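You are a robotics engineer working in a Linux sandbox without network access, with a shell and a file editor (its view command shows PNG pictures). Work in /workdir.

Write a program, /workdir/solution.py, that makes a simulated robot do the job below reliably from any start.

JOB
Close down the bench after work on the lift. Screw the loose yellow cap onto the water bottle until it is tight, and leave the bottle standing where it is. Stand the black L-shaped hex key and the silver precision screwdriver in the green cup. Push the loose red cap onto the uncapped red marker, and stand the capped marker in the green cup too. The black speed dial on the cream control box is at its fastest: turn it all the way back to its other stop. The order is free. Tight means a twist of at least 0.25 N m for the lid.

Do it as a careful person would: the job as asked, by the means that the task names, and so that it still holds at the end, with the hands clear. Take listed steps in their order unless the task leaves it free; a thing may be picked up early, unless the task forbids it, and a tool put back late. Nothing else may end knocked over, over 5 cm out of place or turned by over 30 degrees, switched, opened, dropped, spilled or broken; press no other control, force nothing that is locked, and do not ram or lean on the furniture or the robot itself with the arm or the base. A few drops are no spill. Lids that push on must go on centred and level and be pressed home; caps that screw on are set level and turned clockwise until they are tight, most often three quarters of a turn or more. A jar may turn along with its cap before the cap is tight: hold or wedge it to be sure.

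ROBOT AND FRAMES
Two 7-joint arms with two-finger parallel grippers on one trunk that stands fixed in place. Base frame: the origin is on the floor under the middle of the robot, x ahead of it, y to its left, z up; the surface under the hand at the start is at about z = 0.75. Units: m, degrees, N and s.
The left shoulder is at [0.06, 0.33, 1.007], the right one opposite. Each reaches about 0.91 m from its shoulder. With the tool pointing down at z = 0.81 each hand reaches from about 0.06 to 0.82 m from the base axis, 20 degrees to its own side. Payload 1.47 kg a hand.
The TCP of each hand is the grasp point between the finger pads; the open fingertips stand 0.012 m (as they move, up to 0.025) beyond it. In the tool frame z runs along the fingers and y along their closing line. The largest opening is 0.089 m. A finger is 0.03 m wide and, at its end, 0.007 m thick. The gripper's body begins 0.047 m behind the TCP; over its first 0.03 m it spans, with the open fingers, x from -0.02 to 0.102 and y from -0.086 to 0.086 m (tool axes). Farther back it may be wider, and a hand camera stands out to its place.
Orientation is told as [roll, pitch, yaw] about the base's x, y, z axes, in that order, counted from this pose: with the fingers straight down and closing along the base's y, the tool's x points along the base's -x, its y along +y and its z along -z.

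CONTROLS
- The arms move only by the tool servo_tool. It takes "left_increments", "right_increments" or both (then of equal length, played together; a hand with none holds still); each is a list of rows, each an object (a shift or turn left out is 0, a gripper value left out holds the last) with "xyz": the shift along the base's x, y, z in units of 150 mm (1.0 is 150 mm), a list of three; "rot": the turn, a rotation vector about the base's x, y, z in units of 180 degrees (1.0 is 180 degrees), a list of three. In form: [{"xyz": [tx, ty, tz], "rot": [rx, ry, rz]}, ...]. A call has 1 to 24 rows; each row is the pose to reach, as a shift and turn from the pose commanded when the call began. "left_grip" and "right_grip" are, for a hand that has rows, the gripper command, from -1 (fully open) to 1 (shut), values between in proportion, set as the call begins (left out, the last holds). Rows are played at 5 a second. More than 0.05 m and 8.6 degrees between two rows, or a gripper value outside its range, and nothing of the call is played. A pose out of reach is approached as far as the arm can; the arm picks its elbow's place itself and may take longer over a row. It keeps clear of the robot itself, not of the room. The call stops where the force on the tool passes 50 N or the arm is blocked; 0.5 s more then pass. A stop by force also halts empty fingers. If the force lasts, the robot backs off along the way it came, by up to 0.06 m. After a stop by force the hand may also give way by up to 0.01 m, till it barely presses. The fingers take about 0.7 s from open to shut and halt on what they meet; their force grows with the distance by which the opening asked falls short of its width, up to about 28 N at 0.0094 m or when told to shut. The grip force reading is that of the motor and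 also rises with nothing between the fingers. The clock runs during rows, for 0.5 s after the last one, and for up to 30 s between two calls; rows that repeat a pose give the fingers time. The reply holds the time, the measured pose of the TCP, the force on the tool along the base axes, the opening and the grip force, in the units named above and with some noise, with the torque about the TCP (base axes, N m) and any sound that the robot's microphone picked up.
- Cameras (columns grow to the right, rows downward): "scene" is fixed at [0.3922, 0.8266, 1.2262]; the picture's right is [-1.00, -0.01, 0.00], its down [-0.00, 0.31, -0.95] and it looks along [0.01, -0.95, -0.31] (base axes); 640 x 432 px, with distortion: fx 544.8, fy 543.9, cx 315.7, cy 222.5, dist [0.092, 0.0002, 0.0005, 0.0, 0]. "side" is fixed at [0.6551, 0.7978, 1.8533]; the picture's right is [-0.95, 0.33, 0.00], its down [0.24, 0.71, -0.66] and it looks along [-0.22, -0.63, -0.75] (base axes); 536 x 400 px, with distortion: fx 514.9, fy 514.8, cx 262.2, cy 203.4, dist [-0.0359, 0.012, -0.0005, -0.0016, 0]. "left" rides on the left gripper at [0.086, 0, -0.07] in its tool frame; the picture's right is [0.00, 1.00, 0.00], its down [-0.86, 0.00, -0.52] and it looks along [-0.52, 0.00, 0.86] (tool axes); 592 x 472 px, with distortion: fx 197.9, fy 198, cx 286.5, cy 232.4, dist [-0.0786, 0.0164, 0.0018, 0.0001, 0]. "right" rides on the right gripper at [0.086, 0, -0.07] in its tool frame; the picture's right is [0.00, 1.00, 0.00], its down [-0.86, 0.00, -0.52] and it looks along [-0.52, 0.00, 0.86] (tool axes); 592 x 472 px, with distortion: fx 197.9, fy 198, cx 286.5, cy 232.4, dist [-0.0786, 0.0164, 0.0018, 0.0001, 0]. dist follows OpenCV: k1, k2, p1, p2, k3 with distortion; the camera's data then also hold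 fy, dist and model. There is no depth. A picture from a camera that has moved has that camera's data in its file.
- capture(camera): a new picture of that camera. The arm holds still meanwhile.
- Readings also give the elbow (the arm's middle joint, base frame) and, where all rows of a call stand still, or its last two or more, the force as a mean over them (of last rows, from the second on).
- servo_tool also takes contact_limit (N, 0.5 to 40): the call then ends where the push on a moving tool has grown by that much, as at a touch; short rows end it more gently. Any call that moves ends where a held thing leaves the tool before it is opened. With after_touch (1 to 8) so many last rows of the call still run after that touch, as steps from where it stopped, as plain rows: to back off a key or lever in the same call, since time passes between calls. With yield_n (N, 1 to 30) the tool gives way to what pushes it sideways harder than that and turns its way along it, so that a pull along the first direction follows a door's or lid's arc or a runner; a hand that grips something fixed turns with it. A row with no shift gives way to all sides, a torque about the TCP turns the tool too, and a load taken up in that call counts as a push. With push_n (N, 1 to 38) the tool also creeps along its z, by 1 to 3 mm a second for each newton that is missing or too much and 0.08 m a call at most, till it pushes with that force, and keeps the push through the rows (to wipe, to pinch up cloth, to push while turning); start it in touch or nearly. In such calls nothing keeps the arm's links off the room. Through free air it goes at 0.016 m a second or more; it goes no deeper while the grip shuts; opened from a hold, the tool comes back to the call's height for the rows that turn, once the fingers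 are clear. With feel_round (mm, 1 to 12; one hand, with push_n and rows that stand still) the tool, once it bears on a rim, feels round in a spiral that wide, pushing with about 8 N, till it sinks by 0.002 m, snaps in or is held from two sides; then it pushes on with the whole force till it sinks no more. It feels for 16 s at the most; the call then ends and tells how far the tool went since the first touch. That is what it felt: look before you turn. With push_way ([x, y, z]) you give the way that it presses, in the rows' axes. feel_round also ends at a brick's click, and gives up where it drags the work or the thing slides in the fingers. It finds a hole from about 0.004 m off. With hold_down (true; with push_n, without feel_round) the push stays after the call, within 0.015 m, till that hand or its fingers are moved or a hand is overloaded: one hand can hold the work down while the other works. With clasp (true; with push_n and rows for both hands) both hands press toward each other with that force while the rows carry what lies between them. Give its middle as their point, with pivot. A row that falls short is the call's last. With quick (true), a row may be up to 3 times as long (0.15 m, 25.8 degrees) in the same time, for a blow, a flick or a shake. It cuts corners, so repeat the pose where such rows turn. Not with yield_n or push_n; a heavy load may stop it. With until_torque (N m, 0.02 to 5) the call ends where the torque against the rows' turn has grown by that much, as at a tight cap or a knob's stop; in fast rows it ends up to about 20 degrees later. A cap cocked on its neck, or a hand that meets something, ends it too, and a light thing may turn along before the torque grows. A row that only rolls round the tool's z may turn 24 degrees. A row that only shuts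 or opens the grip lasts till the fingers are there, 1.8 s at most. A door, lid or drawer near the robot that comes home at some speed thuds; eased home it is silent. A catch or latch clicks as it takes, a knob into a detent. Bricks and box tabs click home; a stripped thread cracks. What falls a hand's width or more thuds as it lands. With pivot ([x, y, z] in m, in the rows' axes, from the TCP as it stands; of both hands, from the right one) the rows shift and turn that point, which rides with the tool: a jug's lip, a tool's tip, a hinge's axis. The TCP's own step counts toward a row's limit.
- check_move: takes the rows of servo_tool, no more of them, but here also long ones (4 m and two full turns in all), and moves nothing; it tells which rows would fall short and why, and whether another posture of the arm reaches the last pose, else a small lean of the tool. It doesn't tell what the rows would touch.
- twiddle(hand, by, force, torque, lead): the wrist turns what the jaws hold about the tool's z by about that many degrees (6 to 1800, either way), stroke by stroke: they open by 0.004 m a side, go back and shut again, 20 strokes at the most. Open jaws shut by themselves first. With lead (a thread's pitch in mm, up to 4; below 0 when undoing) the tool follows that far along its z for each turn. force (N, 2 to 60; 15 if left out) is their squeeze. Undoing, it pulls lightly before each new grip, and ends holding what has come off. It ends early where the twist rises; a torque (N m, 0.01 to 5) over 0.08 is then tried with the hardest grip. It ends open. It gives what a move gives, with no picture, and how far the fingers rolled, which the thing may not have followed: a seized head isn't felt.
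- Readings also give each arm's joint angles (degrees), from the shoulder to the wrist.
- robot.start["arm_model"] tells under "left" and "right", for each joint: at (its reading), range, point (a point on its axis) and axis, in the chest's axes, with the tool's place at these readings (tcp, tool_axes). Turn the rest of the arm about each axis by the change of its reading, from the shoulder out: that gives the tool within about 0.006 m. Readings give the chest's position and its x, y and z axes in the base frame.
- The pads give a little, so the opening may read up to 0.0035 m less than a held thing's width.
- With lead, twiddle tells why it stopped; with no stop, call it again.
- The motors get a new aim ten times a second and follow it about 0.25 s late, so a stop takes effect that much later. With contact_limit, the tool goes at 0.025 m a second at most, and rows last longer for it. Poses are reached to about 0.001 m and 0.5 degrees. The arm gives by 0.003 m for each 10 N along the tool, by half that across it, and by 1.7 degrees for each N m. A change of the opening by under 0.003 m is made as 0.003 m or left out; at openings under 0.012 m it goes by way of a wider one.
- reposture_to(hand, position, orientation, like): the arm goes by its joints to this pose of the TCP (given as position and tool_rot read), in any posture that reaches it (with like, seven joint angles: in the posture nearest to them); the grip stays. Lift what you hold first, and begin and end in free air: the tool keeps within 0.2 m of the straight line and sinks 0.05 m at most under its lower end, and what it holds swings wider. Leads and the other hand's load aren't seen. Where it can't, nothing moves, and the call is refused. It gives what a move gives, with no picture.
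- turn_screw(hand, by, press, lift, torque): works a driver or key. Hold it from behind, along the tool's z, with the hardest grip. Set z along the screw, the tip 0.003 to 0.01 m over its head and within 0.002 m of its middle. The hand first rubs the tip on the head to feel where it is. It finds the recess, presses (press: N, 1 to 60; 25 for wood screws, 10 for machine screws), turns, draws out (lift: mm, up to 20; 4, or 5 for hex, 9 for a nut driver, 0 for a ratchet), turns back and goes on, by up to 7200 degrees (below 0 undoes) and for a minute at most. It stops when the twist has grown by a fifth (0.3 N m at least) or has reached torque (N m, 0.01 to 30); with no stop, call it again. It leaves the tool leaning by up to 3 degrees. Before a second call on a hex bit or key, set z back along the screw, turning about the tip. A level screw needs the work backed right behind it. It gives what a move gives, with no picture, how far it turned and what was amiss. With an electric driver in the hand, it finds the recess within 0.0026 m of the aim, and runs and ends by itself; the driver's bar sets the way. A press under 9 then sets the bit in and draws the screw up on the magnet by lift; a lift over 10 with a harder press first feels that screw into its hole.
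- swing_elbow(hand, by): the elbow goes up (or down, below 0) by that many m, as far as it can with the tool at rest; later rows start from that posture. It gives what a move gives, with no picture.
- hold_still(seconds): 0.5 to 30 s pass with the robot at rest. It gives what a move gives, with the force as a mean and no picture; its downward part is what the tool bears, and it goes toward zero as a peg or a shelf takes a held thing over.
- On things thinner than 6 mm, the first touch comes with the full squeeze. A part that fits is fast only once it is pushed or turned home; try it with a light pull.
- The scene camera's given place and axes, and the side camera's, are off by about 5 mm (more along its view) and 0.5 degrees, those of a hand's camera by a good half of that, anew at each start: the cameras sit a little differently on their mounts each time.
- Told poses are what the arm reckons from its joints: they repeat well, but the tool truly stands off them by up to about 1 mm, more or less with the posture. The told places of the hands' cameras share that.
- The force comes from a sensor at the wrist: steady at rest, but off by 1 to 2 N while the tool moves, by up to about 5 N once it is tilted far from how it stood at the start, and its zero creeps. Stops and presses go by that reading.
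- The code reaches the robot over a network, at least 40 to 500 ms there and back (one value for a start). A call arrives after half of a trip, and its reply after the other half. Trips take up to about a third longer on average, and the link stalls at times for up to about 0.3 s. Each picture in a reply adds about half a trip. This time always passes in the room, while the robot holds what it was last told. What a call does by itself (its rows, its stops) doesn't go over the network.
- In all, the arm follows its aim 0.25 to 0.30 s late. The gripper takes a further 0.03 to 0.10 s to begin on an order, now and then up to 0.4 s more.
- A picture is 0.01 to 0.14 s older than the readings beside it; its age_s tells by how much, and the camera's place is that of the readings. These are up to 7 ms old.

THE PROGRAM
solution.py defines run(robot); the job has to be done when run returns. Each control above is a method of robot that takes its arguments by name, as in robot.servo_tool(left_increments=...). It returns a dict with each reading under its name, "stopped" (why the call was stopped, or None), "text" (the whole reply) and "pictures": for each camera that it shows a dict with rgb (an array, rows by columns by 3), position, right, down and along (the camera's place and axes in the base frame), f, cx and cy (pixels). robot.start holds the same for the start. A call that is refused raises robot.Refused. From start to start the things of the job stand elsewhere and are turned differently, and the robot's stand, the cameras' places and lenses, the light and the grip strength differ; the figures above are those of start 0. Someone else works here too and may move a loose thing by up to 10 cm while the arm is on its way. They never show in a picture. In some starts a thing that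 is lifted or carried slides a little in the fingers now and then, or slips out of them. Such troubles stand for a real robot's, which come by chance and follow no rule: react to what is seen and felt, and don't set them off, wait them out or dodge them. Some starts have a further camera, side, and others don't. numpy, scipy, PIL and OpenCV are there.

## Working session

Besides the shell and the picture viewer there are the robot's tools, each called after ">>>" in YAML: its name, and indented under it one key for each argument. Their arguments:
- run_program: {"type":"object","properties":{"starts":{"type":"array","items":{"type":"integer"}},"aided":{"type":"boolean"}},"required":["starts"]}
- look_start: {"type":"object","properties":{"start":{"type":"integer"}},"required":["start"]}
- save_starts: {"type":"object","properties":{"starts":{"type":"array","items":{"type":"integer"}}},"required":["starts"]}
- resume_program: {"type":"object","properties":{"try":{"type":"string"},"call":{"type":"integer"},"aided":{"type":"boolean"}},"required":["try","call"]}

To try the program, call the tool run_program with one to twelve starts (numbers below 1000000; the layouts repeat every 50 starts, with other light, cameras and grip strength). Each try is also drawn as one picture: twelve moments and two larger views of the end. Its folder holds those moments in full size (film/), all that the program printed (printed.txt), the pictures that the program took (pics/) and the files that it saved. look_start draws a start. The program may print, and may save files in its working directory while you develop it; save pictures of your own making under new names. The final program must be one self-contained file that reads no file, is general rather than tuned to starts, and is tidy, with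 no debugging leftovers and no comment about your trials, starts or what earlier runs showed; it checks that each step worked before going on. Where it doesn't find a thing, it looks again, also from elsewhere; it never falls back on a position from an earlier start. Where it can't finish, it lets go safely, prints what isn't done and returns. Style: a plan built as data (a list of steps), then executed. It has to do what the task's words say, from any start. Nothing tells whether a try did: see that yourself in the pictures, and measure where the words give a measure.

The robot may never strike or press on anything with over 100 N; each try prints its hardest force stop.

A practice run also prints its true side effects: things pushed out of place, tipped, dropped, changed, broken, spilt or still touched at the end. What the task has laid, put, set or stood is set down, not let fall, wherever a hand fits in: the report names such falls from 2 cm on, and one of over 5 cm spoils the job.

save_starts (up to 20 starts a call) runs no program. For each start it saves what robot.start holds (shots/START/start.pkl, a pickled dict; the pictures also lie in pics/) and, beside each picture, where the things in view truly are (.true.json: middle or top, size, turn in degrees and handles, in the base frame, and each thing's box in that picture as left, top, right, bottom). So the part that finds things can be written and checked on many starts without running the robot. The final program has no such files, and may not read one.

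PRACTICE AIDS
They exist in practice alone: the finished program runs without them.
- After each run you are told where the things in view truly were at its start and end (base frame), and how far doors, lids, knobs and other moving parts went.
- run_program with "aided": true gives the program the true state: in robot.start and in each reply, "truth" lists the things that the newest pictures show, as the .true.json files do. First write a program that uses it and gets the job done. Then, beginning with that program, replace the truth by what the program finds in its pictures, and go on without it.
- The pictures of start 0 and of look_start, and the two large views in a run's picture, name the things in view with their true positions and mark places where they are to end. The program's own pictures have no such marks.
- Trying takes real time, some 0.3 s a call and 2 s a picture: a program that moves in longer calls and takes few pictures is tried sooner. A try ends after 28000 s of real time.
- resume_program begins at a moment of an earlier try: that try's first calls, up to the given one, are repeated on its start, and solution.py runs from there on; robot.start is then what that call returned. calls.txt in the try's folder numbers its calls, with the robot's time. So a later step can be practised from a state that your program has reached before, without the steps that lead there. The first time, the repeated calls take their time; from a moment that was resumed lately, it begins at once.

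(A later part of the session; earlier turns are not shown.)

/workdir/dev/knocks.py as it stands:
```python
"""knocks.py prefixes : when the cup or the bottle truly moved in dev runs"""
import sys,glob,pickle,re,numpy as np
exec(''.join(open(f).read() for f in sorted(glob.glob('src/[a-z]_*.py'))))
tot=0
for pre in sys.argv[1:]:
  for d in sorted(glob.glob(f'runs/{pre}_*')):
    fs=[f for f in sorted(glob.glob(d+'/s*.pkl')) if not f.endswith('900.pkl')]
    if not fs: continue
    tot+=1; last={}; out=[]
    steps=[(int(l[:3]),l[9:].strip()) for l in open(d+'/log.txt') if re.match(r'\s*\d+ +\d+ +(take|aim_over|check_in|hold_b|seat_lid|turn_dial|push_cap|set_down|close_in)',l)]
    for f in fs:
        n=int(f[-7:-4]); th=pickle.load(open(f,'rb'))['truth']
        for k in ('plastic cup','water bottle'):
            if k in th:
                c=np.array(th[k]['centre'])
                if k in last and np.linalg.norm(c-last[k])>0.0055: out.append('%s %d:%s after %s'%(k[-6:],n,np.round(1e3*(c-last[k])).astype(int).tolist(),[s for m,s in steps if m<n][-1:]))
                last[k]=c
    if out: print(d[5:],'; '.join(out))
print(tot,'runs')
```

>>> run_program:
  starts: [160,162,163,165,166,167,168,169,170,171,172,173]
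  aided: true

```text
start 160: the program ran to its end; ended at 498 s after 219 calls; force stops 0; side effects: none; picture: runs/048_start160/film.png
truly, at the start (base frame, m): water bottle middle [0.538, 0.01, 0.856], turned -176.0 degrees; hex key middle [0.48, 0.448, 0.752], turned 68.0 degrees; plastic cup middle [0.481, 0.185, 0.8], turned 51.0 degrees; permanent marker middle [0.449, 0.1, 0.759], turned -90.0 degrees; precision screwdriver middle [0.37, -0.164, 0.759], turned -95.0 degrees; speed dial middle [0.742, 0.097, 0.804], turned to 70.0 degrees (shut 0.0, open 70.0); marker cap middle [0.37, 0.261, 0.773], turned -90.0 degrees; usb stick middle [0.614, -0.017, 0.754], turned -20.0 degrees
truly, at the end (base frame, m): water bottle middle [0.538, 0.011, 0.856], turned -175.0 degrees; hex key middle [0.468, 0.183, 0.8], turned 38.0 degrees; plastic cup middle [0.481, 0.184, 0.8], turned 50.0 degrees; permanent marker middle [0.497, 0.188, 0.813], turned -90.0 degrees; precision screwdriver middle [0.472, 0.17, 0.837], turned -134.0 degrees; speed dial middle [0.741, 0.098, 0.804], turned to -0.0 degrees (shut 0.0, open 70.0); network plug tab middle [0.434, -0.559, 0.77], turned to -0.0 degrees (shut 0.0, open 14.0); ctrl key middle [0.43, -0.601, 0.774], slid to -0.0 (shut 0.0, open 0.002); network plug middle [0.434, -0.558, 0.762], turned -174.0 degrees; fn key middle [0.432, -0.622, 0.774], slid to -0.0 (shut 0.0, open 0.002); shift key middle [0.449, -0.608, 0.774], slid to -0.0 (shut 0.0, open 0.002); super key middle [0.434, -0.64, 0.774], slid to -0.0 (shut 0.0, open 0.002); caps key middle [0.467, -0.601, 0.774], slid to -0.0 (shut 0.0, open 0.002); z key middle [0.452, -0.638, 0.774], slid to -0.0 (shut 0.0, open 0.002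); alt key middle [0.436, -0.659, 0.774], slid to -0.0 (shut 0.0, open 0.002); tab key middle [0.485, -0.597, 0.774], slid to -0.0 (shut 0.0, open 0.002)
truly, parts that move: speed dial turns from 0 (shut) to 70 (open) degrees: 70 at the start, -0 to 70 on the way, -0 at the end; power switch turns from 0 (shut) to 20 (open) degrees: 20 at the start, 20 to 20 on the way, 20 at the end; down button slides from 0 (shut) to 3 (open) mm: -0 at the start, -0 to -0 on the way, -0 at the end; probe button slides from 0 (shut) to 3 (open) mm: -0 at the start, -0 to -0 on the way, -0 at the end; up button slides from 0 (shut) to 3 (open) mm: -0 at the start, -0 to -0 on the way, -0 at the end; ctrl key slides from 0 (shut) to 2 (open) mm: -0 at the start, -0 to -0 on the way, -0 at the end; backtick key slides from 0 (shut) to 2 (open) mm: -0 at the start, -0 to -0 on the way, -0 at the end; tab key slides from 0 (shut) to 2 (open) mm: -0 at the start, -0 to -0 on the way, -0 at the end
done: screw the lid onto the bottle
done: turn the speed dial to slow
done: stand the hex key in the cup
done: make room round the cup
done: stand the screwdriver in the cup
done: push the cap onto the marker
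done: stand the marker in the cup

start 162: the program ran to its end; ended at 654 s after 312 calls; force stops 0; side effects: none; picture: runs/048_start162/film.png
truly, at the start (base frame, m): water bottle middle [0.458, -0.058, 0.856], turned 1.0 degrees; hex key middle [0.556, 0.257, 0.752], turned -95.0 degrees; plastic cup middle [0.489, 0.143, 0.8], turned -73.0 degrees; permanent marker middle [0.449, 0.05, 0.759], turned -90.0 degrees; precision screwdriver middle [0.36, -0.194, 0.759], turned -132.0 degrees; speed dial middle [0.742, 0.047, 0.804], turned to 70.0 degrees (shut 0.0, open 70.0); marker cap middle [0.37, 0.211, 0.773], turned -90.0 degrees
truly, at the end (base frame, m): water bottle middle [0.458, -0.059, 0.856], turned 0.0 degrees; hex key middle [0.486, 0.152, 0.8], turned -39.0 degrees; plastic cup middle [0.489, 0.143, 0.8], turned -73.0 degrees; permanent marker middle [0.498, 0.131, 0.813], turned -16.0 degrees; precision screwdriver middle [0.491, 0.158, 0.837], turned 88.0 degrees; speed dial middle [0.741, 0.048, 0.804], turned to -0.0 degrees (shut 0.0, open 70.0); network plug tab middle [0.434, -0.609, 0.77], turned to -0.0 degrees (shut 0.0, open 14.0); network plug middle [0.434, -0.608, 0.762], turned -174.0 degrees; ctrl key middle [0.43, -0.651, 0.774], slid to -0.0 (shut 0.0, open 0.002); fn key middle [0.432, -0.672, 0.774], slid to -0.0 (shut 0.0, open 0.002); shift key middle [0.449, -0.658, 0.774], slid to -0.0 (shut 0.0, open 0.002); caps key middle [0.467, -0.651, 0.774], slid to -0.0 (shut 0.0, open 0.002); super key middle [0.434, -0.69, 0.774], slid to -0.0 (shut 0.0, open 0.002); tab key middle [0.485, -0.647, 0.774], slid to -0.0 (shut 0.0, open 0.002); z key middle [0.452, -0.688, 0.774], slid to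 -0.0 (shut 0.0, open 0.002); a key middle [0.47, -0.677, 0.774], slid to -0.0 (shut 0.0, open 0.002)
truly, parts that move: speed dial turns from 0 (shut) to 70 (open) degrees: 70 at the start, -0 to 70 on the way, -0 at the end; power switch turns from 0 (shut) to 20 (open) degrees: 20 at the start, 20 to 20 on the way, 20 at the end; down button slides from 0 (shut) to 3 (open) mm: -0 at the start, -0 to -0 on the way, -0 at the end; backtick key slides from 0 (shut) to 2 (open) mm: -0 at the start, -0 to -0 on the way, -0 at the end; ctrl key slides from 0 (shut) to 2 (open) mm: -0 at the start, -0 to -0 on the way, -0 at the end; probe button slides from 0 (shut) to 3 (open) mm: -0 at the start, -0 to -0 on the way, -0 at the end; up button slides from 0 (shut) to 3 (open) mm: -0 at the start, -0 to -0 on the way, -0 at the end; cycle button slides from 0 (shut) to 3 (open) mm: -0 at the start, -0 to -0 on the way, -0 at the end
screw the lid onto the bottle: the lid slipped from the fingers
screw the lid onto the bottle: the lid slipped from the fingers
done: screw the lid onto the bottle
done: turn the speed dial to slow
done: stand the hex key in the cup
done: make room round the cup
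done: stand the screwdriver in the cup
done: push the cap onto the marker
done: stand the marker in the cup

start 163: the program ran to its end; ended at 774 s after 360 calls; force stops 0; side effects: none; picture: runs/048_start163/film.png
truly, at the start (base frame, m): water bottle middle [0.42, -0.11, 0.856], turned -106.0 degrees; hex key middle [0.41, 0.345, 0.752], turned 163.0 degrees; plastic cup middle [0.538, 0.139, 0.8], turned 69.0 degrees; permanent marker middle [0.449, 0.0, 0.759], turned -90.0 degrees; precision screwdriver middle [0.538, -0.22, 0.759], turned 151.0 degrees; speed dial middle [0.742, -0.003, 0.804], turned to 70.0 degrees (shut 0.0, open 70.0); marker cap middle [0.37, 0.161, 0.773], turned -90.0 degrees
truly, at the end (base frame, m): water bottle middle [0.42, -0.11, 0.856], turned -106.0 degrees; hex key middle [0.538, 0.151, 0.8], turned -110.0 degrees; plastic cup middle [0.538, 0.139, 0.8], turned 69.0 degrees; permanent marker middle [0.528, 0.13, 0.813], turned -97.0 degrees; precision screwdriver middle [0.543, 0.116, 0.84], turned -108.0 degrees; speed dial middle [0.742, -0.003, 0.804], turned to -0.0 degrees (shut 0.0, open 70.0); network plug tab middle [0.434, -0.659, 0.77], turned to -0.0 degrees (shut 0.0, open 14.0); network plug middle [0.434, -0.658, 0.762], turned -174.0 degrees; ctrl key middle [0.43, -0.701, 0.774], slid to -0.0 (shut 0.0, open 0.002); shift key middle [0.449, -0.708, 0.774], slid to -0.0 (shut 0.0, open 0.002); fn key middle [0.432, -0.722, 0.774], slid to -0.0 (shut 0.0, open 0.002); caps key middle [0.467, -0.701, 0.774], slid to -0.0 (shut 0.0, open 0.002); tab key middle [0.485, -0.697, 0.774], slid to -0.0 (shut 0.0, open 0.002); backtick key middle [0.503, -0.69, 0.774], slid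 to -0.0 (shut 0.0, open 0.002); esc key middle [0.519, -0.688, 0.774], slid to -0.0 (shut 0.0, open 0.002); lid middle [0.42, -0.11, 0.96], turned -79.0 degrees
truly, parts that move: speed dial turns from 0 (shut) to 70 (open) degrees: 70 at the start, -0 to 70 on the way, -0 at the end; power switch turns from 0 (shut) to 20 (open) degrees: 20 at the start, 20 to 20 on the way, 20 at the end; down button slides from 0 (shut) to 3 (open) mm: -0 at the start, -0 to -0 on the way, -0 at the end; probe button slides from 0 (shut) to 3 (open) mm: -0 at the start, -0 to -0 on the way, -0 at the end; up button slides from 0 (shut) to 3 (open) mm: -0 at the start, -0 to -0 on the way, -0 at the end; cycle button slides from 0 (shut) to 3 (open) mm: -0 at the start, -0 to -0 on the way, -0 at the end; emergency stop slides from 0 (shut) to 7 (open) mm: 0 at the start, 0 to 0 on the way, 0 at the end; caps key slides from 0 (shut) to 2 (open) mm: -0 at the start, -0 to -0 on the way, -0 at the end
screw the lid onto the bottle: the lid slipped from the fingers
done: screw the lid onto the bottle
done: turn the speed dial to slow
done: stand the hex key in the cup
done: make room round the cup
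done: stand the screwdriver in the cup
done: push the cap onto the marker
done: stand the marker in the cup

start 165: the program ran to its end; ended at 508 s after 243 calls; force stops 0; side effects: none; picture: runs/048_start165/film.png
truly, at the start (base frame, m): water bottle middle [0.381, -0.116, 0.856], turned 9.0 degrees; hex key middle [0.492, 0.118, 0.752], turned -1.0 degrees; plastic cup middle [0.519, 0.232, 0.8], turned -91.0 degrees; permanent marker middle [0.399, 0.0, 0.759], turned -90.0 degrees; precision screwdriver middle [0.363, -0.291, 0.759], turned 101.0 degrees; speed dial middle [0.692, -0.003, 0.804], turned to 70.0 degrees (shut 0.0, open 70.0); marker cap middle [0.32, 0.161, 0.773], turned -90.0 degrees
truly, at the end (base frame, m): water bottle middle [0.381, -0.116, 0.856], turned 8.0 degrees; hex key middle [0.533, 0.238, 0.801], turned -136.0 degrees; plastic cup middle [0.519, 0.232, 0.8], turned -91.0 degrees; permanent marker middle [0.517, 0.219, 0.813], turned 63.0 degrees; precision screwdriver middle [0.52, 0.256, 0.842], turned 79.0 degrees; speed dial middle [0.692, -0.003, 0.804], turned to -0.0 degrees (shut 0.0, open 70.0); network plug tab middle [0.384, -0.659, 0.77], turned to -0.0 degrees (shut 0.0, open 14.0); network plug middle [0.384, -0.658, 0.762], turned -174.0 degrees; ctrl key middle [0.38, -0.701, 0.774], slid to -0.0 (shut 0.0, open 0.002); shift key middle [0.399, -0.708, 0.774], slid to -0.0 (shut 0.0, open 0.002); caps key middle [0.417, -0.701, 0.774], slid to -0.0 (shut 0.0, open 0.002); fn key middle [0.382, -0.722, 0.774], slid to -0.0 (shut 0.0, open 0.002); tab key middle [0.435, -0.697, 0.774], slid to -0.0 (shut 0.0, open 0.002); backtick key middle [0.453, -0.69, 0.774], slid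 to -0.0 (shut 0.0, open 0.002); super key middle [0.384, -0.74, 0.774], slid to -0.0 (shut 0.0, open 0.002); esc key middle [0.469, -0.688, 0.774], slid to -0.0 (shut 0.0, open 0.002)
truly, parts that move: speed dial turns from 0 (shut) to 70 (open) degrees: 70 at the start, -0 to 70 on the way, -0 at the end; power switch turns from 0 (shut) to 20 (open) degrees: 20 at the start, 20 to 20 on the way, 20 at the end; down button slides from 0 (shut) to 3 (open) mm: -0 at the start, -0 to -0 on the way, -0 at the end; up button slides from 0 (shut) to 3 (open) mm: -0 at the start, -0 to -0 on the way, -0 at the end; probe button slides from 0 (shut) to 3 (open) mm: -0 at the start, -0 to -0 on the way, -0 at the end; cycle button slides from 0 (shut) to 3 (open) mm: -0 at the start, -0 to -0 on the way, -0 at the end; emergency stop slides from 0 (shut) to 7 (open) mm: 0 at the start, 0 to 0 on the way, 0 at the end; backtick key slides from 0 (shut) to 2 (open) mm: -0 at the start, -0 to -0 on the way, -0 at the end
done: screw the lid onto the bottle
done: turn the speed dial to slow
done: stand the hex key in the cup
done: make room round the cup
done: stand the screwdriver in the cup
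done: push the cap onto the marker
done: stand the marker in the cup

start 166: the program ran to its end; ended at 615 s after 270 calls; force stops 0; side effects: none; picture: runs/048_start166/film.png
truly, at the start (base frame, m): water bottle middle [0.541, -0.088, 0.856], turned -102.0 degrees; hex key middle [0.393, 0.306, 0.752], turned 118.0 degrees; plastic cup middle [0.554, 0.29, 0.8], turned 141.0 degrees; permanent marker middle [0.499, 0.05, 0.759], turned -90.0 degrees; precision screwdriver middle [0.39, -0.124, 0.759], turned -122.0 degrees; speed dial middle [0.792, 0.047, 0.804], turned to 70.0 degrees (shut 0.0, open 70.0); marker cap middle [0.42, 0.211, 0.773], turned -90.0 degrees
truly, at the end (base frame, m): water bottle middle [0.54, -0.088, 0.856], turned -102.0 degrees; hex key middle [0.553, 0.298, 0.799], turned -60.0 degrees; plastic cup middle [0.554, 0.29, 0.8], turned 141.0 degrees; permanent marker middle [0.562, 0.27, 0.817], turned -165.0 degrees; precision screwdriver middle [0.543, 0.3, 0.837], turned 1.0 degrees; speed dial middle [0.792, 0.047, 0.804], turned to 0.0 degrees (shut 0.0, open 70.0); network plug tab middle [0.484, -0.609, 0.77], turned to -0.0 degrees (shut 0.0, open 14.0); network plug middle [0.484, -0.608, 0.762], turned -174.0 degrees; ctrl key middle [0.48, -0.651, 0.774], slid to -0.0 (shut 0.0, open 0.002); fn key middle [0.482, -0.672, 0.774], slid to -0.0 (shut 0.0, open 0.002); shift key middle [0.499, -0.658, 0.774], slid to -0.0 (shut 0.0, open 0.002); super key middle [0.484, -0.69, 0.774], slid to -0.0 (shut 0.0, open 0.002); caps key middle [0.517, -0.651, 0.774], slid to -0.0 (shut 0.0, open 0.002); z key middle [0.502, -0.688, 0.774], slid to -0.0 (shut 0.0, open 0.002); alt key middle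 [0.486, -0.709, 0.774], slid to -0.0 (shut 0.0, open 0.002); tab key middle [0.535, -0.647, 0.774], slid to -0.0 (shut 0.0, open 0.002)
truly, parts that move: speed dial turns from 0 (shut) to 70 (open) degrees: 70 at the start, -0 to 70 on the way, 0 at the end; down button slides from 0 (shut) to 3 (open) mm: -0 at the start, -0 to -0 on the way, -0 at the end; power switch turns from 0 (shut) to 20 (open) degrees: 20 at the start, 20 to 20 on the way, 20 at the end; probe button slides from 0 (shut) to 3 (open) mm: -0 at the start, -0 to -0 on the way, -0 at the end; up button slides from 0 (shut) to 3 (open) mm: -0 at the start, -0 to -0 on the way, -0 at the end; cycle button slides from 0 (shut) to 3 (open) mm: -0 at the start, -0 to -0 on the way, -0 at the end; emergency stop slides from 0 (shut) to 7 (open) mm: 0 at the start, 0 to 0 on the way, 0 at the end; laptop lid turns from -1 (shut) to 135 (open) degrees: 109.4 at the start, 109.4 to 109.4 on the way, 109.4 at the end
done: screw the lid onto the bottle
done: turn the speed dial to slow
done: stand the hex key in the cup
done: make room round the cup
done: stand the screwdriver in the cup
done: push the cap onto the marker
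done: stand the marker in the cup

start 167: the program ran to its end; ended at 582 s after 243 calls; force stops 0; side effects: none; picture: runs/048_start167/film.png
truly, at the start (base frame, m): water bottle middle [0.555, -0.052, 0.856], turned 162.0 degrees; hex key middle [0.497, 0.181, 0.752], turned 168.0 degrees; plastic cup middle [0.6, 0.13, 0.8], turned -175.0 degrees; permanent marker middle [0.499, 0.05, 0.759], turned -90.0 degrees; precision screwdriver middle [0.418, -0.167, 0.759], turned 108.0 degrees; speed dial middle [0.792, 0.047, 0.804], turned to 70.0 degrees (shut 0.0, open 70.0); marker cap middle [0.42, 0.211, 0.773], turned -90.0 degrees
truly, at the end (base frame, m): water bottle middle [0.556, -0.052, 0.856], turned 162.0 degrees; hex key middle [0.594, 0.117, 0.799], turned 152.0 degrees; plastic cup middle [0.597, 0.129, 0.8], turned -175.0 degrees; permanent marker middle [0.599, 0.143, 0.813], turned -38.0 degrees; precision screwdriver middle [0.592, 0.114, 0.837], turned -107.0 degrees; speed dial middle [0.791, 0.047, 0.804], turned to 0.0 degrees (shut 0.0, open 70.0); network plug tab middle [0.484, -0.609, 0.77], turned to -0.0 degrees (shut 0.0, open 14.0); network plug middle [0.484, -0.608, 0.762], turned -174.0 degrees; ctrl key middle [0.48, -0.651, 0.774], slid to -0.0 (shut 0.0, open 0.002); fn key middle [0.482, -0.672, 0.774], slid to -0.0 (shut 0.0, open 0.002); shift key middle [0.499, -0.658, 0.774], slid to -0.0 (shut 0.0, open 0.002); super key middle [0.484, -0.69, 0.774], slid to -0.0 (shut 0.0, open 0.002); caps key middle [0.517, -0.651, 0.774], slid to -0.0 (shut 0.0, open 0.002); z key middle [0.502, -0.688, 0.774], slid to -0.0 (shut 0.0, open 0.002); alt key middle [0.486, -0.709, 0.774],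 slid to -0.0 (shut 0.0, open 0.002); tab key middle [0.535, -0.647, 0.774], slid to -0.0 (shut 0.0, open 0.002)
truly, parts that move: speed dial turns from 0 (shut) to 70 (open) degrees: 70 at the start, -0 to 70 on the way, 0 at the end; down button slides from 0 (shut) to 3 (open) mm: -0 at the start, -0 to -0 on the way, -0 at the end; power switch turns from 0 (shut) to 20 (open) degrees: 20 at the start, 20 to 20 on the way, 20 at the end; probe button slides from 0 (shut) to 3 (open) mm: -0 at the start, -0 to -0 on the way, -0 at the end; up button slides from 0 (shut) to 3 (open) mm: -0 at the start, -0 to -0 on the way, -0 at the end; cycle button slides from 0 (shut) to 3 (open) mm: -0 at the start, -0 to -0 on the way, -0 at the end; emergency stop slides from 0 (shut) to 7 (open) mm: 0 at the start, 0 to 0 on the way, 0 at the end; tab key slides from 0 (shut) to 2 (open) mm: -0 at the start, -0 to -0 on the way, -0 at the end
done: screw the lid onto the bottle
done: turn the speed dial to slow
done: stand the hex key in the cup
done: make room round the cup
done: stand the screwdriver in the cup
done: push the cap onto the marker
done: stand the marker in the cup

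start 168: the program ran to its end; ended at 528 s after 265 calls; force stops 0; side effects: none; picture: runs/048_start168/film.png
truly, at the start (base frame, m): water bottle middle [0.559, -0.268, 0.856], turned -135.0 degrees; hex key middle [0.395, 0.245, 0.752], turned 83.0 degrees; plastic cup middle [0.489, 0.126, 0.8], turned 25.0 degrees; permanent marker middle [0.449, 0.0, 0.759], turned -90.0 degrees; precision screwdriver middle [0.355, -0.389, 0.759], turned -136.0 degrees; speed dial middle [0.742, -0.003, 0.804], turned to 70.0 degrees (shut 0.0, open 70.0); marker cap middle [0.37, 0.161, 0.773], turned -90.0 degrees
truly, at the end (base frame, m): water bottle middle [0.558, -0.269, 0.856], turned -136.0 degrees; hex key middle [0.488, 0.131, 0.8], turned -92.0 degrees; plastic cup middle [0.495, 0.126, 0.8], turned 28.0 degrees; permanent marker middle [0.51, 0.128, 0.813], turned 173.0 degrees; precision screwdriver middle [0.479, 0.142, 0.837], turned 119.0 degrees; speed dial middle [0.742, -0.002, 0.804], turned to 0.0 degrees (shut 0.0, open 70.0); network plug tab middle [0.434, -0.659, 0.77], turned to -0.0 degrees (shut 0.0, open 14.0); network plug middle [0.434, -0.658, 0.762], turned -174.0 degrees; ctrl key middle [0.43, -0.701, 0.774], slid to -0.0 (shut 0.0, open 0.002); lid middle [0.558, -0.269, 0.96], turned 137.0 degrees; shift key middle [0.449, -0.708, 0.774], slid to -0.0 (shut 0.0, open 0.002); fn key middle [0.432, -0.722, 0.774], slid to -0.0 (shut 0.0, open 0.002); caps key middle [0.467, -0.701, 0.774], slid to -0.0 (shut 0.0, open 0.002); tab key middle [0.485, -0.697, 0.774], slid to -0.0 (shut 0.0, open 0.002); super key middle [0.434, -0.74, 0.774], slid to -0.0 (shut 0.0, open 0.002); backtick key middle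 [0.503, -0.69, 0.774], slid to -0.0 (shut 0.0, open 0.002)
truly, parts that move: speed dial turns from 0 (shut) to 70 (open) degrees: 70 at the start, -0 to 70 on the way, 0 at the end; power switch turns from 0 (shut) to 20 (open) degrees: 20 at the start, 20 to 20 on the way, 20 at the end; down button slides from 0 (shut) to 3 (open) mm: -0 at the start, -0 to -0 on the way, -0 at the end; probe button slides from 0 (shut) to 3 (open) mm: -0 at the start, -0 to -0 on the way, -0 at the end; up button slides from 0 (shut) to 3 (open) mm: -0 at the start, -0 to -0 on the way, -0 at the end; cycle button slides from 0 (shut) to 3 (open) mm: -0 at the start, -0 to -0 on the way, -0 at the end; emergency stop slides from 0 (shut) to 7 (open) mm: 0 at the start, 0 to 0 on the way, 0 at the end; tab key slides from 0 (shut) to 2 (open) mm: -0 at the start, -0 to -0 on the way, -0 at the end
done: screw the lid onto the bottle
done: turn the speed dial to slow
done: stand the hex key in the cup
done: make room round the cup
done: stand the screwdriver in the cup
done: push the cap onto the marker
done: stand the marker in the cup

start 169: the program ran to its end; ended at 683 s after 303 calls; force stops 0; side effects: none; picture: runs/048_start169/film.png
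truly, at the start (base frame, m): water bottle middle [0.526, -0.097, 0.856], turned 107.0 degrees; hex key middle [0.465, 0.125, 0.752], turned 103.0 degrees; plastic cup middle [0.615, 0.194, 0.8], turned 79.0 degrees; permanent marker middle [0.499, 0.05, 0.759], turned -90.0 degrees; precision screwdriver middle [0.429, -0.281, 0.759], turned 135.0 degrees; speed dial middle [0.792, 0.047, 0.804], turned to 70.0 degrees (shut 0.0, open 70.0); marker cap middle [0.42, 0.211, 0.773], turned -90.0 degrees
truly, at the end (base frame, m): water bottle middle [0.525, -0.097, 0.856], turned 106.0 degrees; hex key middle [0.606, 0.181, 0.801], turned 30.0 degrees; plastic cup middle [0.615, 0.194, 0.8], turned 79.0 degrees; permanent marker middle [0.598, 0.183, 0.818], turned -26.0 degrees; precision screwdriver middle [0.61, 0.21, 0.837], turned -151.0 degrees; speed dial middle [0.794, 0.047, 0.804], turned to 0.0 degrees (shut 0.0, open 70.0); network plug tab middle [0.484, -0.609, 0.77], turned to -0.0 degrees (shut 0.0, open 14.0); network plug middle [0.484, -0.608, 0.762], turned -174.0 degrees; ctrl key middle [0.48, -0.651, 0.774], slid to -0.0 (shut 0.0, open 0.002); fn key middle [0.482, -0.672, 0.774], slid to -0.0 (shut 0.0, open 0.002); shift key middle [0.499, -0.658, 0.774], slid to -0.0 (shut 0.0, open 0.002); super key middle [0.484, -0.69, 0.774], slid to -0.0 (shut 0.0, open 0.002); caps key middle [0.517, -0.651, 0.774], slid to -0.0 (shut 0.0, open 0.002); z key middle [0.502, -0.688, 0.774], slid to -0.0 (shut 0.0, open 0.002); alt key middle [0.486, -0.709, 0.774], slid to -0.0 (shut 0.0, open 0.002); tab key middle [0.535, -0.647, 0.774], slid to -0.0 (shut 0.0, open 0.002)
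truly, parts that move: speed dial turns from 0 (shut) to 70 (open) degrees: 70 at the start, -0 to 70 on the way, 0 at the end; down button slides from 0 (shut) to 3 (open) mm: -0 at the start, -0 to -0 on the way, -0 at the end; power switch turns from 0 (shut) to 20 (open) degrees: 20 at the start, 20 to 20 on the way, 20 at the end; probe button slides from 0 (shut) to 3 (open) mm: -0 at the start, -0 to -0 on the way, -0 at the end; up button slides from 0 (shut) to 3 (open) mm: -0 at the start, -0 to -0 on the way, -0 at the end; cycle button slides from 0 (shut) to 3 (open) mm: -0 at the start, -0 to -0 on the way, -0 at the end; emergency stop slides from 0 (shut) to 7 (open) mm: 0 at the start, 0 to 0 on the way, 0 at the end; backtick key slides from 0 (shut) to 2 (open) mm: -0 at the start, -0 to -0 on the way, -0 at the end
stand the screwdriver in the cup: could not take aim at the cup
done: screw the lid onto the bottle
done: turn the speed dial to slow
done: stand the hex key in the cup
done: make room round the cup
done: stand the screwdriver in the cup
done: push the cap onto the marker
done: stand the marker in the cup

start 170: the program ran to its end; ended at 614 s after 276 calls; force stops 0; side effects: none; picture: runs/048_start170/film.png
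truly, at the start (base frame, m): water bottle middle [0.337, -0.097, 0.856], turned -74.0 degrees; hex key middle [0.55, 0.41, 0.752], turned -102.0 degrees; plastic cup middle [0.54, 0.16, 0.8], turned -168.0 degrees; permanent marker middle [0.449, 0.05, 0.759], turned -90.0 degrees; precision screwdriver middle [0.379, -0.308, 0.759], turned 11.0 degrees; speed dial middle [0.742, 0.047, 0.804], turned to 70.0 degrees (shut 0.0, open 70.0); marker cap middle [0.37, 0.211, 0.773], turned -90.0 degrees
truly, at the end (base frame, m): water bottle middle [0.337, -0.097, 0.856], turned -75.0 degrees; hex key middle [0.545, 0.159, 0.796], turned -178.0 degrees; plastic cup middle [0.54, 0.16, 0.8], turned -168.0 degrees; permanent marker middle [0.523, 0.15, 0.819], turned 95.0 degrees; precision screwdriver middle [0.551, 0.148, 0.837], turned -64.0 degrees; speed dial middle [0.741, 0.047, 0.804], turned to 0.0 degrees (shut 0.0, open 70.0); network plug tab middle [0.434, -0.609, 0.77], turned to -0.0 degrees (shut 0.0, open 14.0); network plug middle [0.434, -0.608, 0.762], turned -174.0 degrees; ctrl key middle [0.43, -0.651, 0.774], slid to -0.0 (shut 0.0, open 0.002); fn key middle [0.432, -0.672, 0.774], slid to -0.0 (shut 0.0, open 0.002); shift key middle [0.449, -0.658, 0.774], slid to -0.0 (shut 0.0, open 0.002); caps key middle [0.467, -0.651, 0.774], slid to -0.0 (shut 0.0, open 0.002); super key middle [0.434, -0.69, 0.774], slid to -0.0 (shut 0.0, open 0.002); tab key middle [0.485, -0.647, 0.774], slid to -0.0 (shut 0.0, open 0.002); z key middle [0.452, -0.688, 0.774], slid to -0.0 (shut 0.0, open 0.002); a key middle [0.47, -0.677, 0.774], slid to -0.0 (shut 0.0, open 0.002)
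truly, parts that move: speed dial turns from 0 (shut) to 70 (open) degrees: 70 at the start, -0 to 70 on the way, 0 at the end; power switch turns from 0 (shut) to 20 (open) degrees: 20 at the start, 20 to 20 on the way, 20 at the end; down button slides from 0 (shut) to 3 (open) mm: -0 at the start, -0 to -0 on the way, -0 at the end; backtick key slides from 0 (shut) to 2 (open) mm: -0 at the start, -0 to -0 on the way, -0 at the end; ctrl key slides from 0 (shut) to 2 (open) mm: -0 at the start, -0 to -0 on the way, -0 at the end; probe button slides from 0 (shut) to 3 (open) mm: -0 at the start, -0 to -0 on the way, -0 at the end; up button slides from 0 (shut) to 3 (open) mm: -0 at the start, -0 to -0 on the way, -0 at the end; cycle button slides from 0 (shut) to 3 (open) mm: -0 at the start, -0 to -0 on the way, -0 at the end
stand the hex key in the cup: the key slipped from the fingers
stand the screwdriver in the cup: the screwdriver slipped from the fingers
push the cap onto the marker: as they now sit in the fingers, cap and marker can't meet here
done: screw the lid onto the bottle
done: turn the speed dial to slow
done: stand the hex key in the cup
done: make room round the cup
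done: stand the screwdriver in the cup
done: push the cap onto the marker
done: stand the marker in the cup

start 171: the program ran to its end; ended at 654 s after 291 calls; force stops 0; side effects: none; picture: runs/048_start171/film.png
truly, at the start (base frame, m): water bottle middle [0.409, -0.022, 0.856], turned 173.0 degrees; hex key middle [0.543, 0.213, 0.752], turned 148.0 degrees; plastic cup middle [0.57, 0.1, 0.8], turned -90.0 degrees; permanent marker middle [0.449, 0.05, 0.759], turned -90.0 degrees; precision screwdriver middle [0.499, -0.219, 0.759], turned 139.0 degrees; speed dial middle [0.742, 0.047, 0.804], turned to 70.0 degrees (shut 0.0, open 70.0); marker cap middle [0.37, 0.211, 0.773], turned -90.0 degrees
truly, at the end (base frame, m): water bottle middle [0.409, -0.022, 0.856], turned 172.0 degrees; hex key middle [0.554, 0.13, 0.809], turned 12.0 degrees; plastic cup middle [0.57, 0.1, 0.8], turned -90.0 degrees; permanent marker middle [0.557, 0.102, 0.813], turned -115.0 degrees; precision screwdriver middle [0.577, 0.09, 0.837], turned -21.0 degrees; speed dial middle [0.743, 0.047, 0.804], turned to -0.0 degrees (shut 0.0, open 70.0); network plug tab middle [0.434, -0.609, 0.77], turned to -0.0 degrees (shut 0.0, open 14.0); network plug middle [0.434, -0.608, 0.762], turned -174.0 degrees; ctrl key middle [0.43, -0.651, 0.774], slid to -0.0 (shut 0.0, open 0.002); fn key middle [0.432, -0.672, 0.774], slid to -0.0 (shut 0.0, open 0.002); shift key middle [0.449, -0.658, 0.774], slid to -0.0 (shut 0.0, open 0.002); caps key middle [0.467, -0.651, 0.774], slid to -0.0 (shut 0.0, open 0.002); super key middle [0.434, -0.69, 0.774], slid to -0.0 (shut 0.0, open 0.002); tab key middle [0.485, -0.647, 0.774], slid to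 -0.0 (shut 0.0, open 0.002); z key middle [0.452, -0.688, 0.774], slid to -0.0 (shut 0.0, open 0.002); a key middle [0.47, -0.677, 0.774], slid to -0.0 (shut 0.0, open 0.002)
truly, parts that move: speed dial turns from 0 (shut) to 70 (open) degrees: 70 at the start, -0 to 70 on the way, -0 at the end; power switch turns from 0 (shut) to 20 (open) degrees: 20 at the start, 20 to 20 on the way, 20 at the end; down button slides from 0 (shut) to 3 (open) mm: -0 at the start, -0 to -0 on the way, -0 at the end; backtick key slides from 0 (shut) to 2 (open) mm: -0 at the start, -0 to -0 on the way, -0 at the end; ctrl key slides from 0 (shut) to 2 (open) mm: -0 at the start, -0 to -0 on the way, -0 at the end; probe button slides from 0 (shut) to 3 (open) mm: -0 at the start, -0 to -0 on the way, -0 at the end; up button slides from 0 (shut) to 3 (open) mm: -0 at the start, -0 to -0 on the way, -0 at the end; cycle button slides from 0 (shut) to 3 (open) mm: -0 at the start, -0 to -0 on the way, -0 at the end
done: screw the lid onto the bottle
done: turn the speed dial to slow
done: stand the hex key in the cup
done: make room round the cup
done: stand the screwdriver in the cup
done: push the cap onto the marker
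done: stand the marker in the cup

start 172: the program ran to its end; ended at 504 s after 231 calls; force stops 0; side effects: none; picture: runs/048_start172/film.png
truly, at the start (base frame, m): water bottle middle [0.557, 0.175, 0.856], turned 83.0 degrees; hex key middle [0.375, 0.351, 0.752], turned 106.0 degrees; plastic cup middle [0.393, -0.06, 0.8], turned -70.0 degrees; permanent marker middle [0.449, 0.05, 0.759], turned -90.0 degrees; precision screwdriver middle [0.561, -0.292, 0.759], turned 26.0 degrees; speed dial middle [0.742, 0.047, 0.804], turned to 70.0 degrees (shut 0.0, open 70.0); marker cap middle [0.37, 0.211, 0.773], turned -90.0 degrees
truly, at the end (base frame, m): water bottle middle [0.557, 0.175, 0.856], turned 82.0 degrees; hex key middle [0.383, -0.081, 0.799], turned 66.0 degrees; plastic cup middle [0.393, -0.071, 0.8], turned -64.0 degrees; permanent marker middle [0.383, -0.084, 0.816], turned 148.0 degrees; precision screwdriver middle [0.393, -0.056, 0.837], turned 111.0 degrees; speed dial middle [0.742, 0.047, 0.804], turned to 0.0 degrees (shut 0.0, open 70.0); network plug tab middle [0.434, -0.609, 0.77], turned to -0.0 degrees (shut 0.0, open 14.0); network plug middle [0.434, -0.608, 0.762], turned -174.0 degrees; ctrl key middle [0.43, -0.651, 0.774], slid to -0.0 (shut 0.0, open 0.002); fn key middle [0.432, -0.672, 0.774], slid to -0.0 (shut 0.0, open 0.002); shift key middle [0.449, -0.658, 0.774], slid to -0.0 (shut 0.0, open 0.002); caps key middle [0.467, -0.651, 0.774], slid to -0.0 (shut 0.0, open 0.002); super key middle [0.434, -0.69, 0.774], slid to -0.0 (shut 0.0, open 0.002); tab key middle [0.485, -0.647, 0.774], slid to -0.0 (shut 0.0, open 0.002); z key middle [0.452, -0.688, 0.774], slid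 to -0.0 (shut 0.0, open 0.002); a key middle [0.47, -0.677, 0.774], slid to -0.0 (shut 0.0, open 0.002)
truly, parts that move: speed dial turns from 0 (shut) to 70 (open) degrees: 70 at the start, -0 to 70 on the way, 0 at the end; power switch turns from 0 (shut) to 20 (open) degrees: 20 at the start, 20 to 20 on the way, 20 at the end; down button slides from 0 (shut) to 3 (open) mm: -0 at the start, -0 to -0 on the way, -0 at the end; network plug tab turns from 0 (shut) to 14 (open) degrees: -0 at the start, -0 to -0 on the way, -0 at the end; backtick key slides from 0 (shut) to 2 (open) mm: -0 at the start, -0 to -0 on the way, -0 at the end; probe button slides from 0 (shut) to 3 (open) mm: -0 at the start, -0 to -0 on the way, -0 at the end; up button slides from 0 (shut) to 3 (open) mm: -0 at the start, -0 to -0 on the way, -0 at the end; cycle button slides from 0 (shut) to 3 (open) mm: -0 at the start, -0 to -0 on the way, -0 at the end
done: screw the lid onto the bottle
done: turn the speed dial to slow
done: stand the hex key in the cup
done: make room round the cup
done: stand the screwdriver in the cup
done: push the cap onto the marker
done: stand the marker in the cup

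start 173: the program ran to its end; ended at 524 s after 256 calls; force stops 0; side effects: none; picture: runs/048_start173/film.png
truly, at the start (base frame, m): water bottle middle [0.534, -0.057, 0.856], turned -26.0 degrees; hex key middle [0.417, 0.141, 0.752], turned 137.0 degrees; plastic cup middle [0.539, 0.222, 0.8], turned -167.0 degrees; permanent marker middle [0.499, 0.05, 0.759], turned -90.0 degrees; precision screwdriver middle [0.628, -0.282, 0.759], turned -30.0 degrees; speed dial middle [0.792, 0.047, 0.804], turned to 70.0 degrees (shut 0.0, open 70.0); marker cap middle [0.42, 0.211, 0.773], turned -90.0 degrees
truly, at the end (base frame, m): water bottle middle [0.535, -0.057, 0.856], turned -27.0 degrees; hex key middle [0.544, 0.234, 0.798], turned -87.0 degrees; plastic cup middle [0.538, 0.223, 0.8], turned -169.0 degrees; permanent marker middle [0.542, 0.202, 0.817], turned 146.0 degrees; precision screwdriver middle [0.539, 0.246, 0.838], turned 114.0 degrees; speed dial middle [0.792, 0.047, 0.804], turned to 0.0 degrees (shut 0.0, open 70.0); network plug tab middle [0.484, -0.609, 0.77], turned to -0.0 degrees (shut 0.0, open 14.0); network plug middle [0.484, -0.608, 0.762], turned -174.0 degrees; ctrl key middle [0.48, -0.651, 0.774], slid to -0.0 (shut 0.0, open 0.002); fn key middle [0.482, -0.672, 0.774], slid to -0.0 (shut 0.0, open 0.002); shift key middle [0.499, -0.658, 0.774], slid to -0.0 (shut 0.0, open 0.002); super key middle [0.484, -0.69, 0.774], slid to -0.0 (shut 0.0, open 0.002); caps key middle [0.517, -0.651, 0.774], slid to -0.0 (shut 0.0, open 0.002); z key middle [0.502, -0.688, 0.774], slid to -0.0 (shut 0.0, open 0.002); alt key middle [0.486, -0.709, 0.774], slid to -0.0 (shut 0.0, open 0.002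); tab key middle [0.535, -0.647, 0.774], slid to -0.0 (shut 0.0, open 0.002)
truly, parts that move: speed dial turns from 0 (shut) to 70 (open) degrees: 70 at the start, -0 to 70 on the way, 0 at the end; down button slides from 0 (shut) to 3 (open) mm: -0 at the start, -0 to -0 on the way, -0 at the end; power switch turns from 0 (shut) to 20 (open) degrees: 20 at the start, 20 to 20 on the way, 20 at the end; probe button slides from 0 (shut) to 3 (open) mm: -0 at the start, -0 to -0 on the way, -0 at the end; up button slides from 0 (shut) to 3 (open) mm: -0 at the start, -0 to -0 on the way, -0 at the end; cycle button slides from 0 (shut) to 3 (open) mm: -0 at the start, -0 to -0 on the way, -0 at the end; emergency stop slides from 0 (shut) to 7 (open) mm: 0 at the start, 0 to 0 on the way, 0 at the end; shift key slides from 0 (shut) to 2 (open) mm: -0 at the start, -0 to -0 on the way, -0 at the end
done: screw the lid onto the bottle
done: turn the speed dial to slow
done: stand the hex key in the cup
done: make room round the cup
done: stand the screwdriver in the cup
done: push the cap onto the marker
done: stand the marker in the cup
```

```bash
cd /workdir; dev/N 048 | cut -c1-200 | head -80; python dev/knocks.py 048
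```

```text
== 048_start160 109  True 266 twist 0.41   wall 749 cpu 90
  big 189 422 load cap match 0.46 at [501.0, -173.0, 886.0] err [-0.2, -6.6, -1.8] tilt 70/68 grip [1.7, -1.5, 50.4]
== 048_start162 173  True 265 twist 0.42   wall 842 cpu 92
 29 78 TROUBLE the lid slipped from the fingers
 43 102 find_mouth lid
 48 114 mouth True lid [0,0,1] {'name': 'lid','centre': [0.639,-0.281,
 58 132 set_down right
 61 140 TROUBLE the lid slipped from the fingers
 74 161 find_mouth lid
 83 179 mouth True lid [-0.92,0.4,0] {'name': 'lid','centre': [0.631,-
 94 202 set_down right
101 215 find_mouth lid
105 224 mouth True lid [0,0,1] {'name': 'lid','centre': [0.583,-0.315,
  big 227 473 load screwdriver match 0.64 at [501.0, 160.0, 959.0] err [-1.2, -1.9, 5.8] tilt 2/88 grip [85.9, -0.1,
  big 227 473 refit cup at [481.0, 146.0, 800.0] err [-7.8, 2.9, 0.0] tilt 0/0
== 048_start163 184  True 266 twist 0.41   wall 986 cpu 111
 39 103 . r 24 rows {} -> [536.7,-310.5,1030.2] op 0.0 F [0.2,-0.3,-0.
 40 107 TROUBLE the lid slipped from the fingers
 43 108 lid on neck None (true [0.512,-0.272,0.756])
 52 126 find_mouth lid
 58 141 mouth True lid [0,-0,-1] {'name': 'lid','centre': [0.512,-0.27
 68 159 set_down right
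 75 171 find_mouth lid
 82 184 mouth True lid [0.55,-0.84,0] {'name': 'lid','centre': [0.516,
 93 207 set_down right
101 222 find_mouth lid
104 229 mouth True lid [0,0,1] {'name': 'lid','centre': [0.479,-0.342,
189 411 refit key None (true [0.42,0.411,0.752])
== 048_start165 127  True 267 twist 0.41   wall 732 cpu 82
  big 136 297 refit cup at [524.0, 234.0, 800.0] err [5.2, 1.8, 0.0] tilt 0/0
   {'push_cap': 2, 'feel_round': 2, 'close_in': 5, 'aim_over_cup': 3, 'grip_lid': 1}
== 048_start166 121  True 263 twist 0.42   wall 834 cpu 87
  big 149 349 load screwdriver match 0.59 at [555.0, 261.0, 960.0] err [1.7, -0.0, 7.1] tilt 11/83 grip [74.9, -0.8,
  big 163 377 load screwdriver match 0.62 at [531.0, 311.0, 956.0] err [0.6, -2.0, 5.8] tilt 0/91 grip [68.4, -0.4, 
  big 268 609 in cup capped marker sure 0.54 at [554.0, 282.0, 809.0] err [-7.8, 12.4, -8.4] tilt 30/7
  big 268 609 in cup key sure 0.29 at [569.0, 302.0, 801.0] err [15.8, 3.8, 2.0] tilt 8/110
   {'push_cap': 1, 'feel_round': 1, 'close_in': 5, 'aim_over_cup': 4, 'grip_lid': 1}
== 048_start167 116  True 264 twist 0.44   wall 882 cpu 118
== 048_start168 123  True 265 twist 0.43   wall 785 cpu 85
  big 120 260 in cup key sure 0.43 at [500.0, 120.0, 798.0] err [16.3, -10.8, -3.7] tilt 13/102
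  big 141 302 load screwdriver match 0.63 at [465.0, 175.0, 956.0] err [-0.4, 1.6, 7.1] tilt 21/71 grip [87.7, 2.3, 
  big 153 322 load screwdriver match 0.61 at [473.0, 169.0, 956.0] err [0.5, 1.2, 7.6] tilt 15/77 grip [86.7, 3.0, 5
  big 166 346 in cup key sure 0.47 at [489.0, 118.0, 801.0] err [-3.1, -13.2, 0.1] tilt 14/108
  big 263 521 in cup key sure 0.18 at [495.0, 117.0, 801.0] err [7.5, -14.3, 1.2] tilt 2/113
   {'push_cap': 1, 'feel_round': 0, 'close_in': 5, 'aim_over_cup': 5, 'grip_lid': 1}
== 048_start169 170  True 266 twist 0.42   wall 910 cpu 112
162 382 NO ROUTE right 0
165 387 NO ROUTE right 0
165 387 refit cup None (true [0.615,0.194,0.8])
179 416 NO ROUTE right 0
182 420 NO ROUTE right 0
182 420 refit cup None (true [0.615,0.194,0.8])
182 420 TROUBLE could not take aim at the cup
196 446 NO ROUTE right 0
199 450 NO ROUTE right 0
199 450 refit cup None (true [0.615,0.194,0.8])
  big 162 382 refit cup at [623.0, 222.0, 800.0] err [7.6, 28.4, 0.0] tilt 0/0
  big 179 416 refit cup at [616.0, 226.0, 800.0] err [0.7, 31.6, 0.0] tilt 0/0
  big 196 446 refit cup at [629.0, 225.0, 800.0] err [14.0, 30.5, 0.0] tilt 0/0
  big 217 486 load screwdriver match 0.57 at [633.0, 219.0, 959.0] err [0.7, 1.8, 6.4] tilt 9/82 grip [86.4, -1.1, 5
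   {'push_cap': 1, 'feel_round': 0, 'close_in': 7, 'aim_over_cup': 4, 'grip_lid': 1}
== 048_start170 154  True 265 twist 0.41   wall 867 cpu 113
 96 218 TROUBLE the key slipped from the fingers
156 359 TROUBLE the screwdriver slipped from the fingers
230 516 TROUBLE as they now sit in the fingers,cap and marker can't me
  big 273 604 in cup key sure 0.31 at [560.0, 159.0, 801.0] err [15.5, 0.3, 4.7] tilt 2/63
== 048_start171 140  True 264 twist 0.40   wall 894 cpu 106
105 242 NO ROUTE right 0
155 342 found key None (true [0.554,0.131,0.809])
203 462 set_down right
  big 116 265 in cup key sure 0.21 at [579.0, 118.0, 799.0] err [24.5, -13.1, -10.2] tilt 7/83
  big 191 434 in cup key sure 0.19 at [579.0, 120.0, 801.0] err [25.1, -10.0, -8.3] tilt 5/83
  big 288 644 in cup key sure 0.41 at [563.0, 117.0, 801.0] err [9.1, -13.0, -7.8] tilt 7/83
   {'push_cap': 2, 'feel_round': 1, 'close_in': 6, 'aim_over_cup': 3, 'grip_lid': 1}
== 048_start172 113  True 271 twist 0.42   wall 760 cpu 96
  big 153 342 in cup screwdriver sure 0.56 at [391.0, -56.0, 840.0] err [-13.7, -16.5, -0.4] tilt 2/88
  big 153 342 in cup key sure 0.28 at [410.0, -46.0, 803.0] err [30.4, 21.0, 4.2] tilt 18/71
== 048_start173 122  True 264 twist 0.42   wall 760 cpu 84
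048_start172 ic cup 220:[0, -11, 0] after ['aim_over_cup left']
12 runs
```

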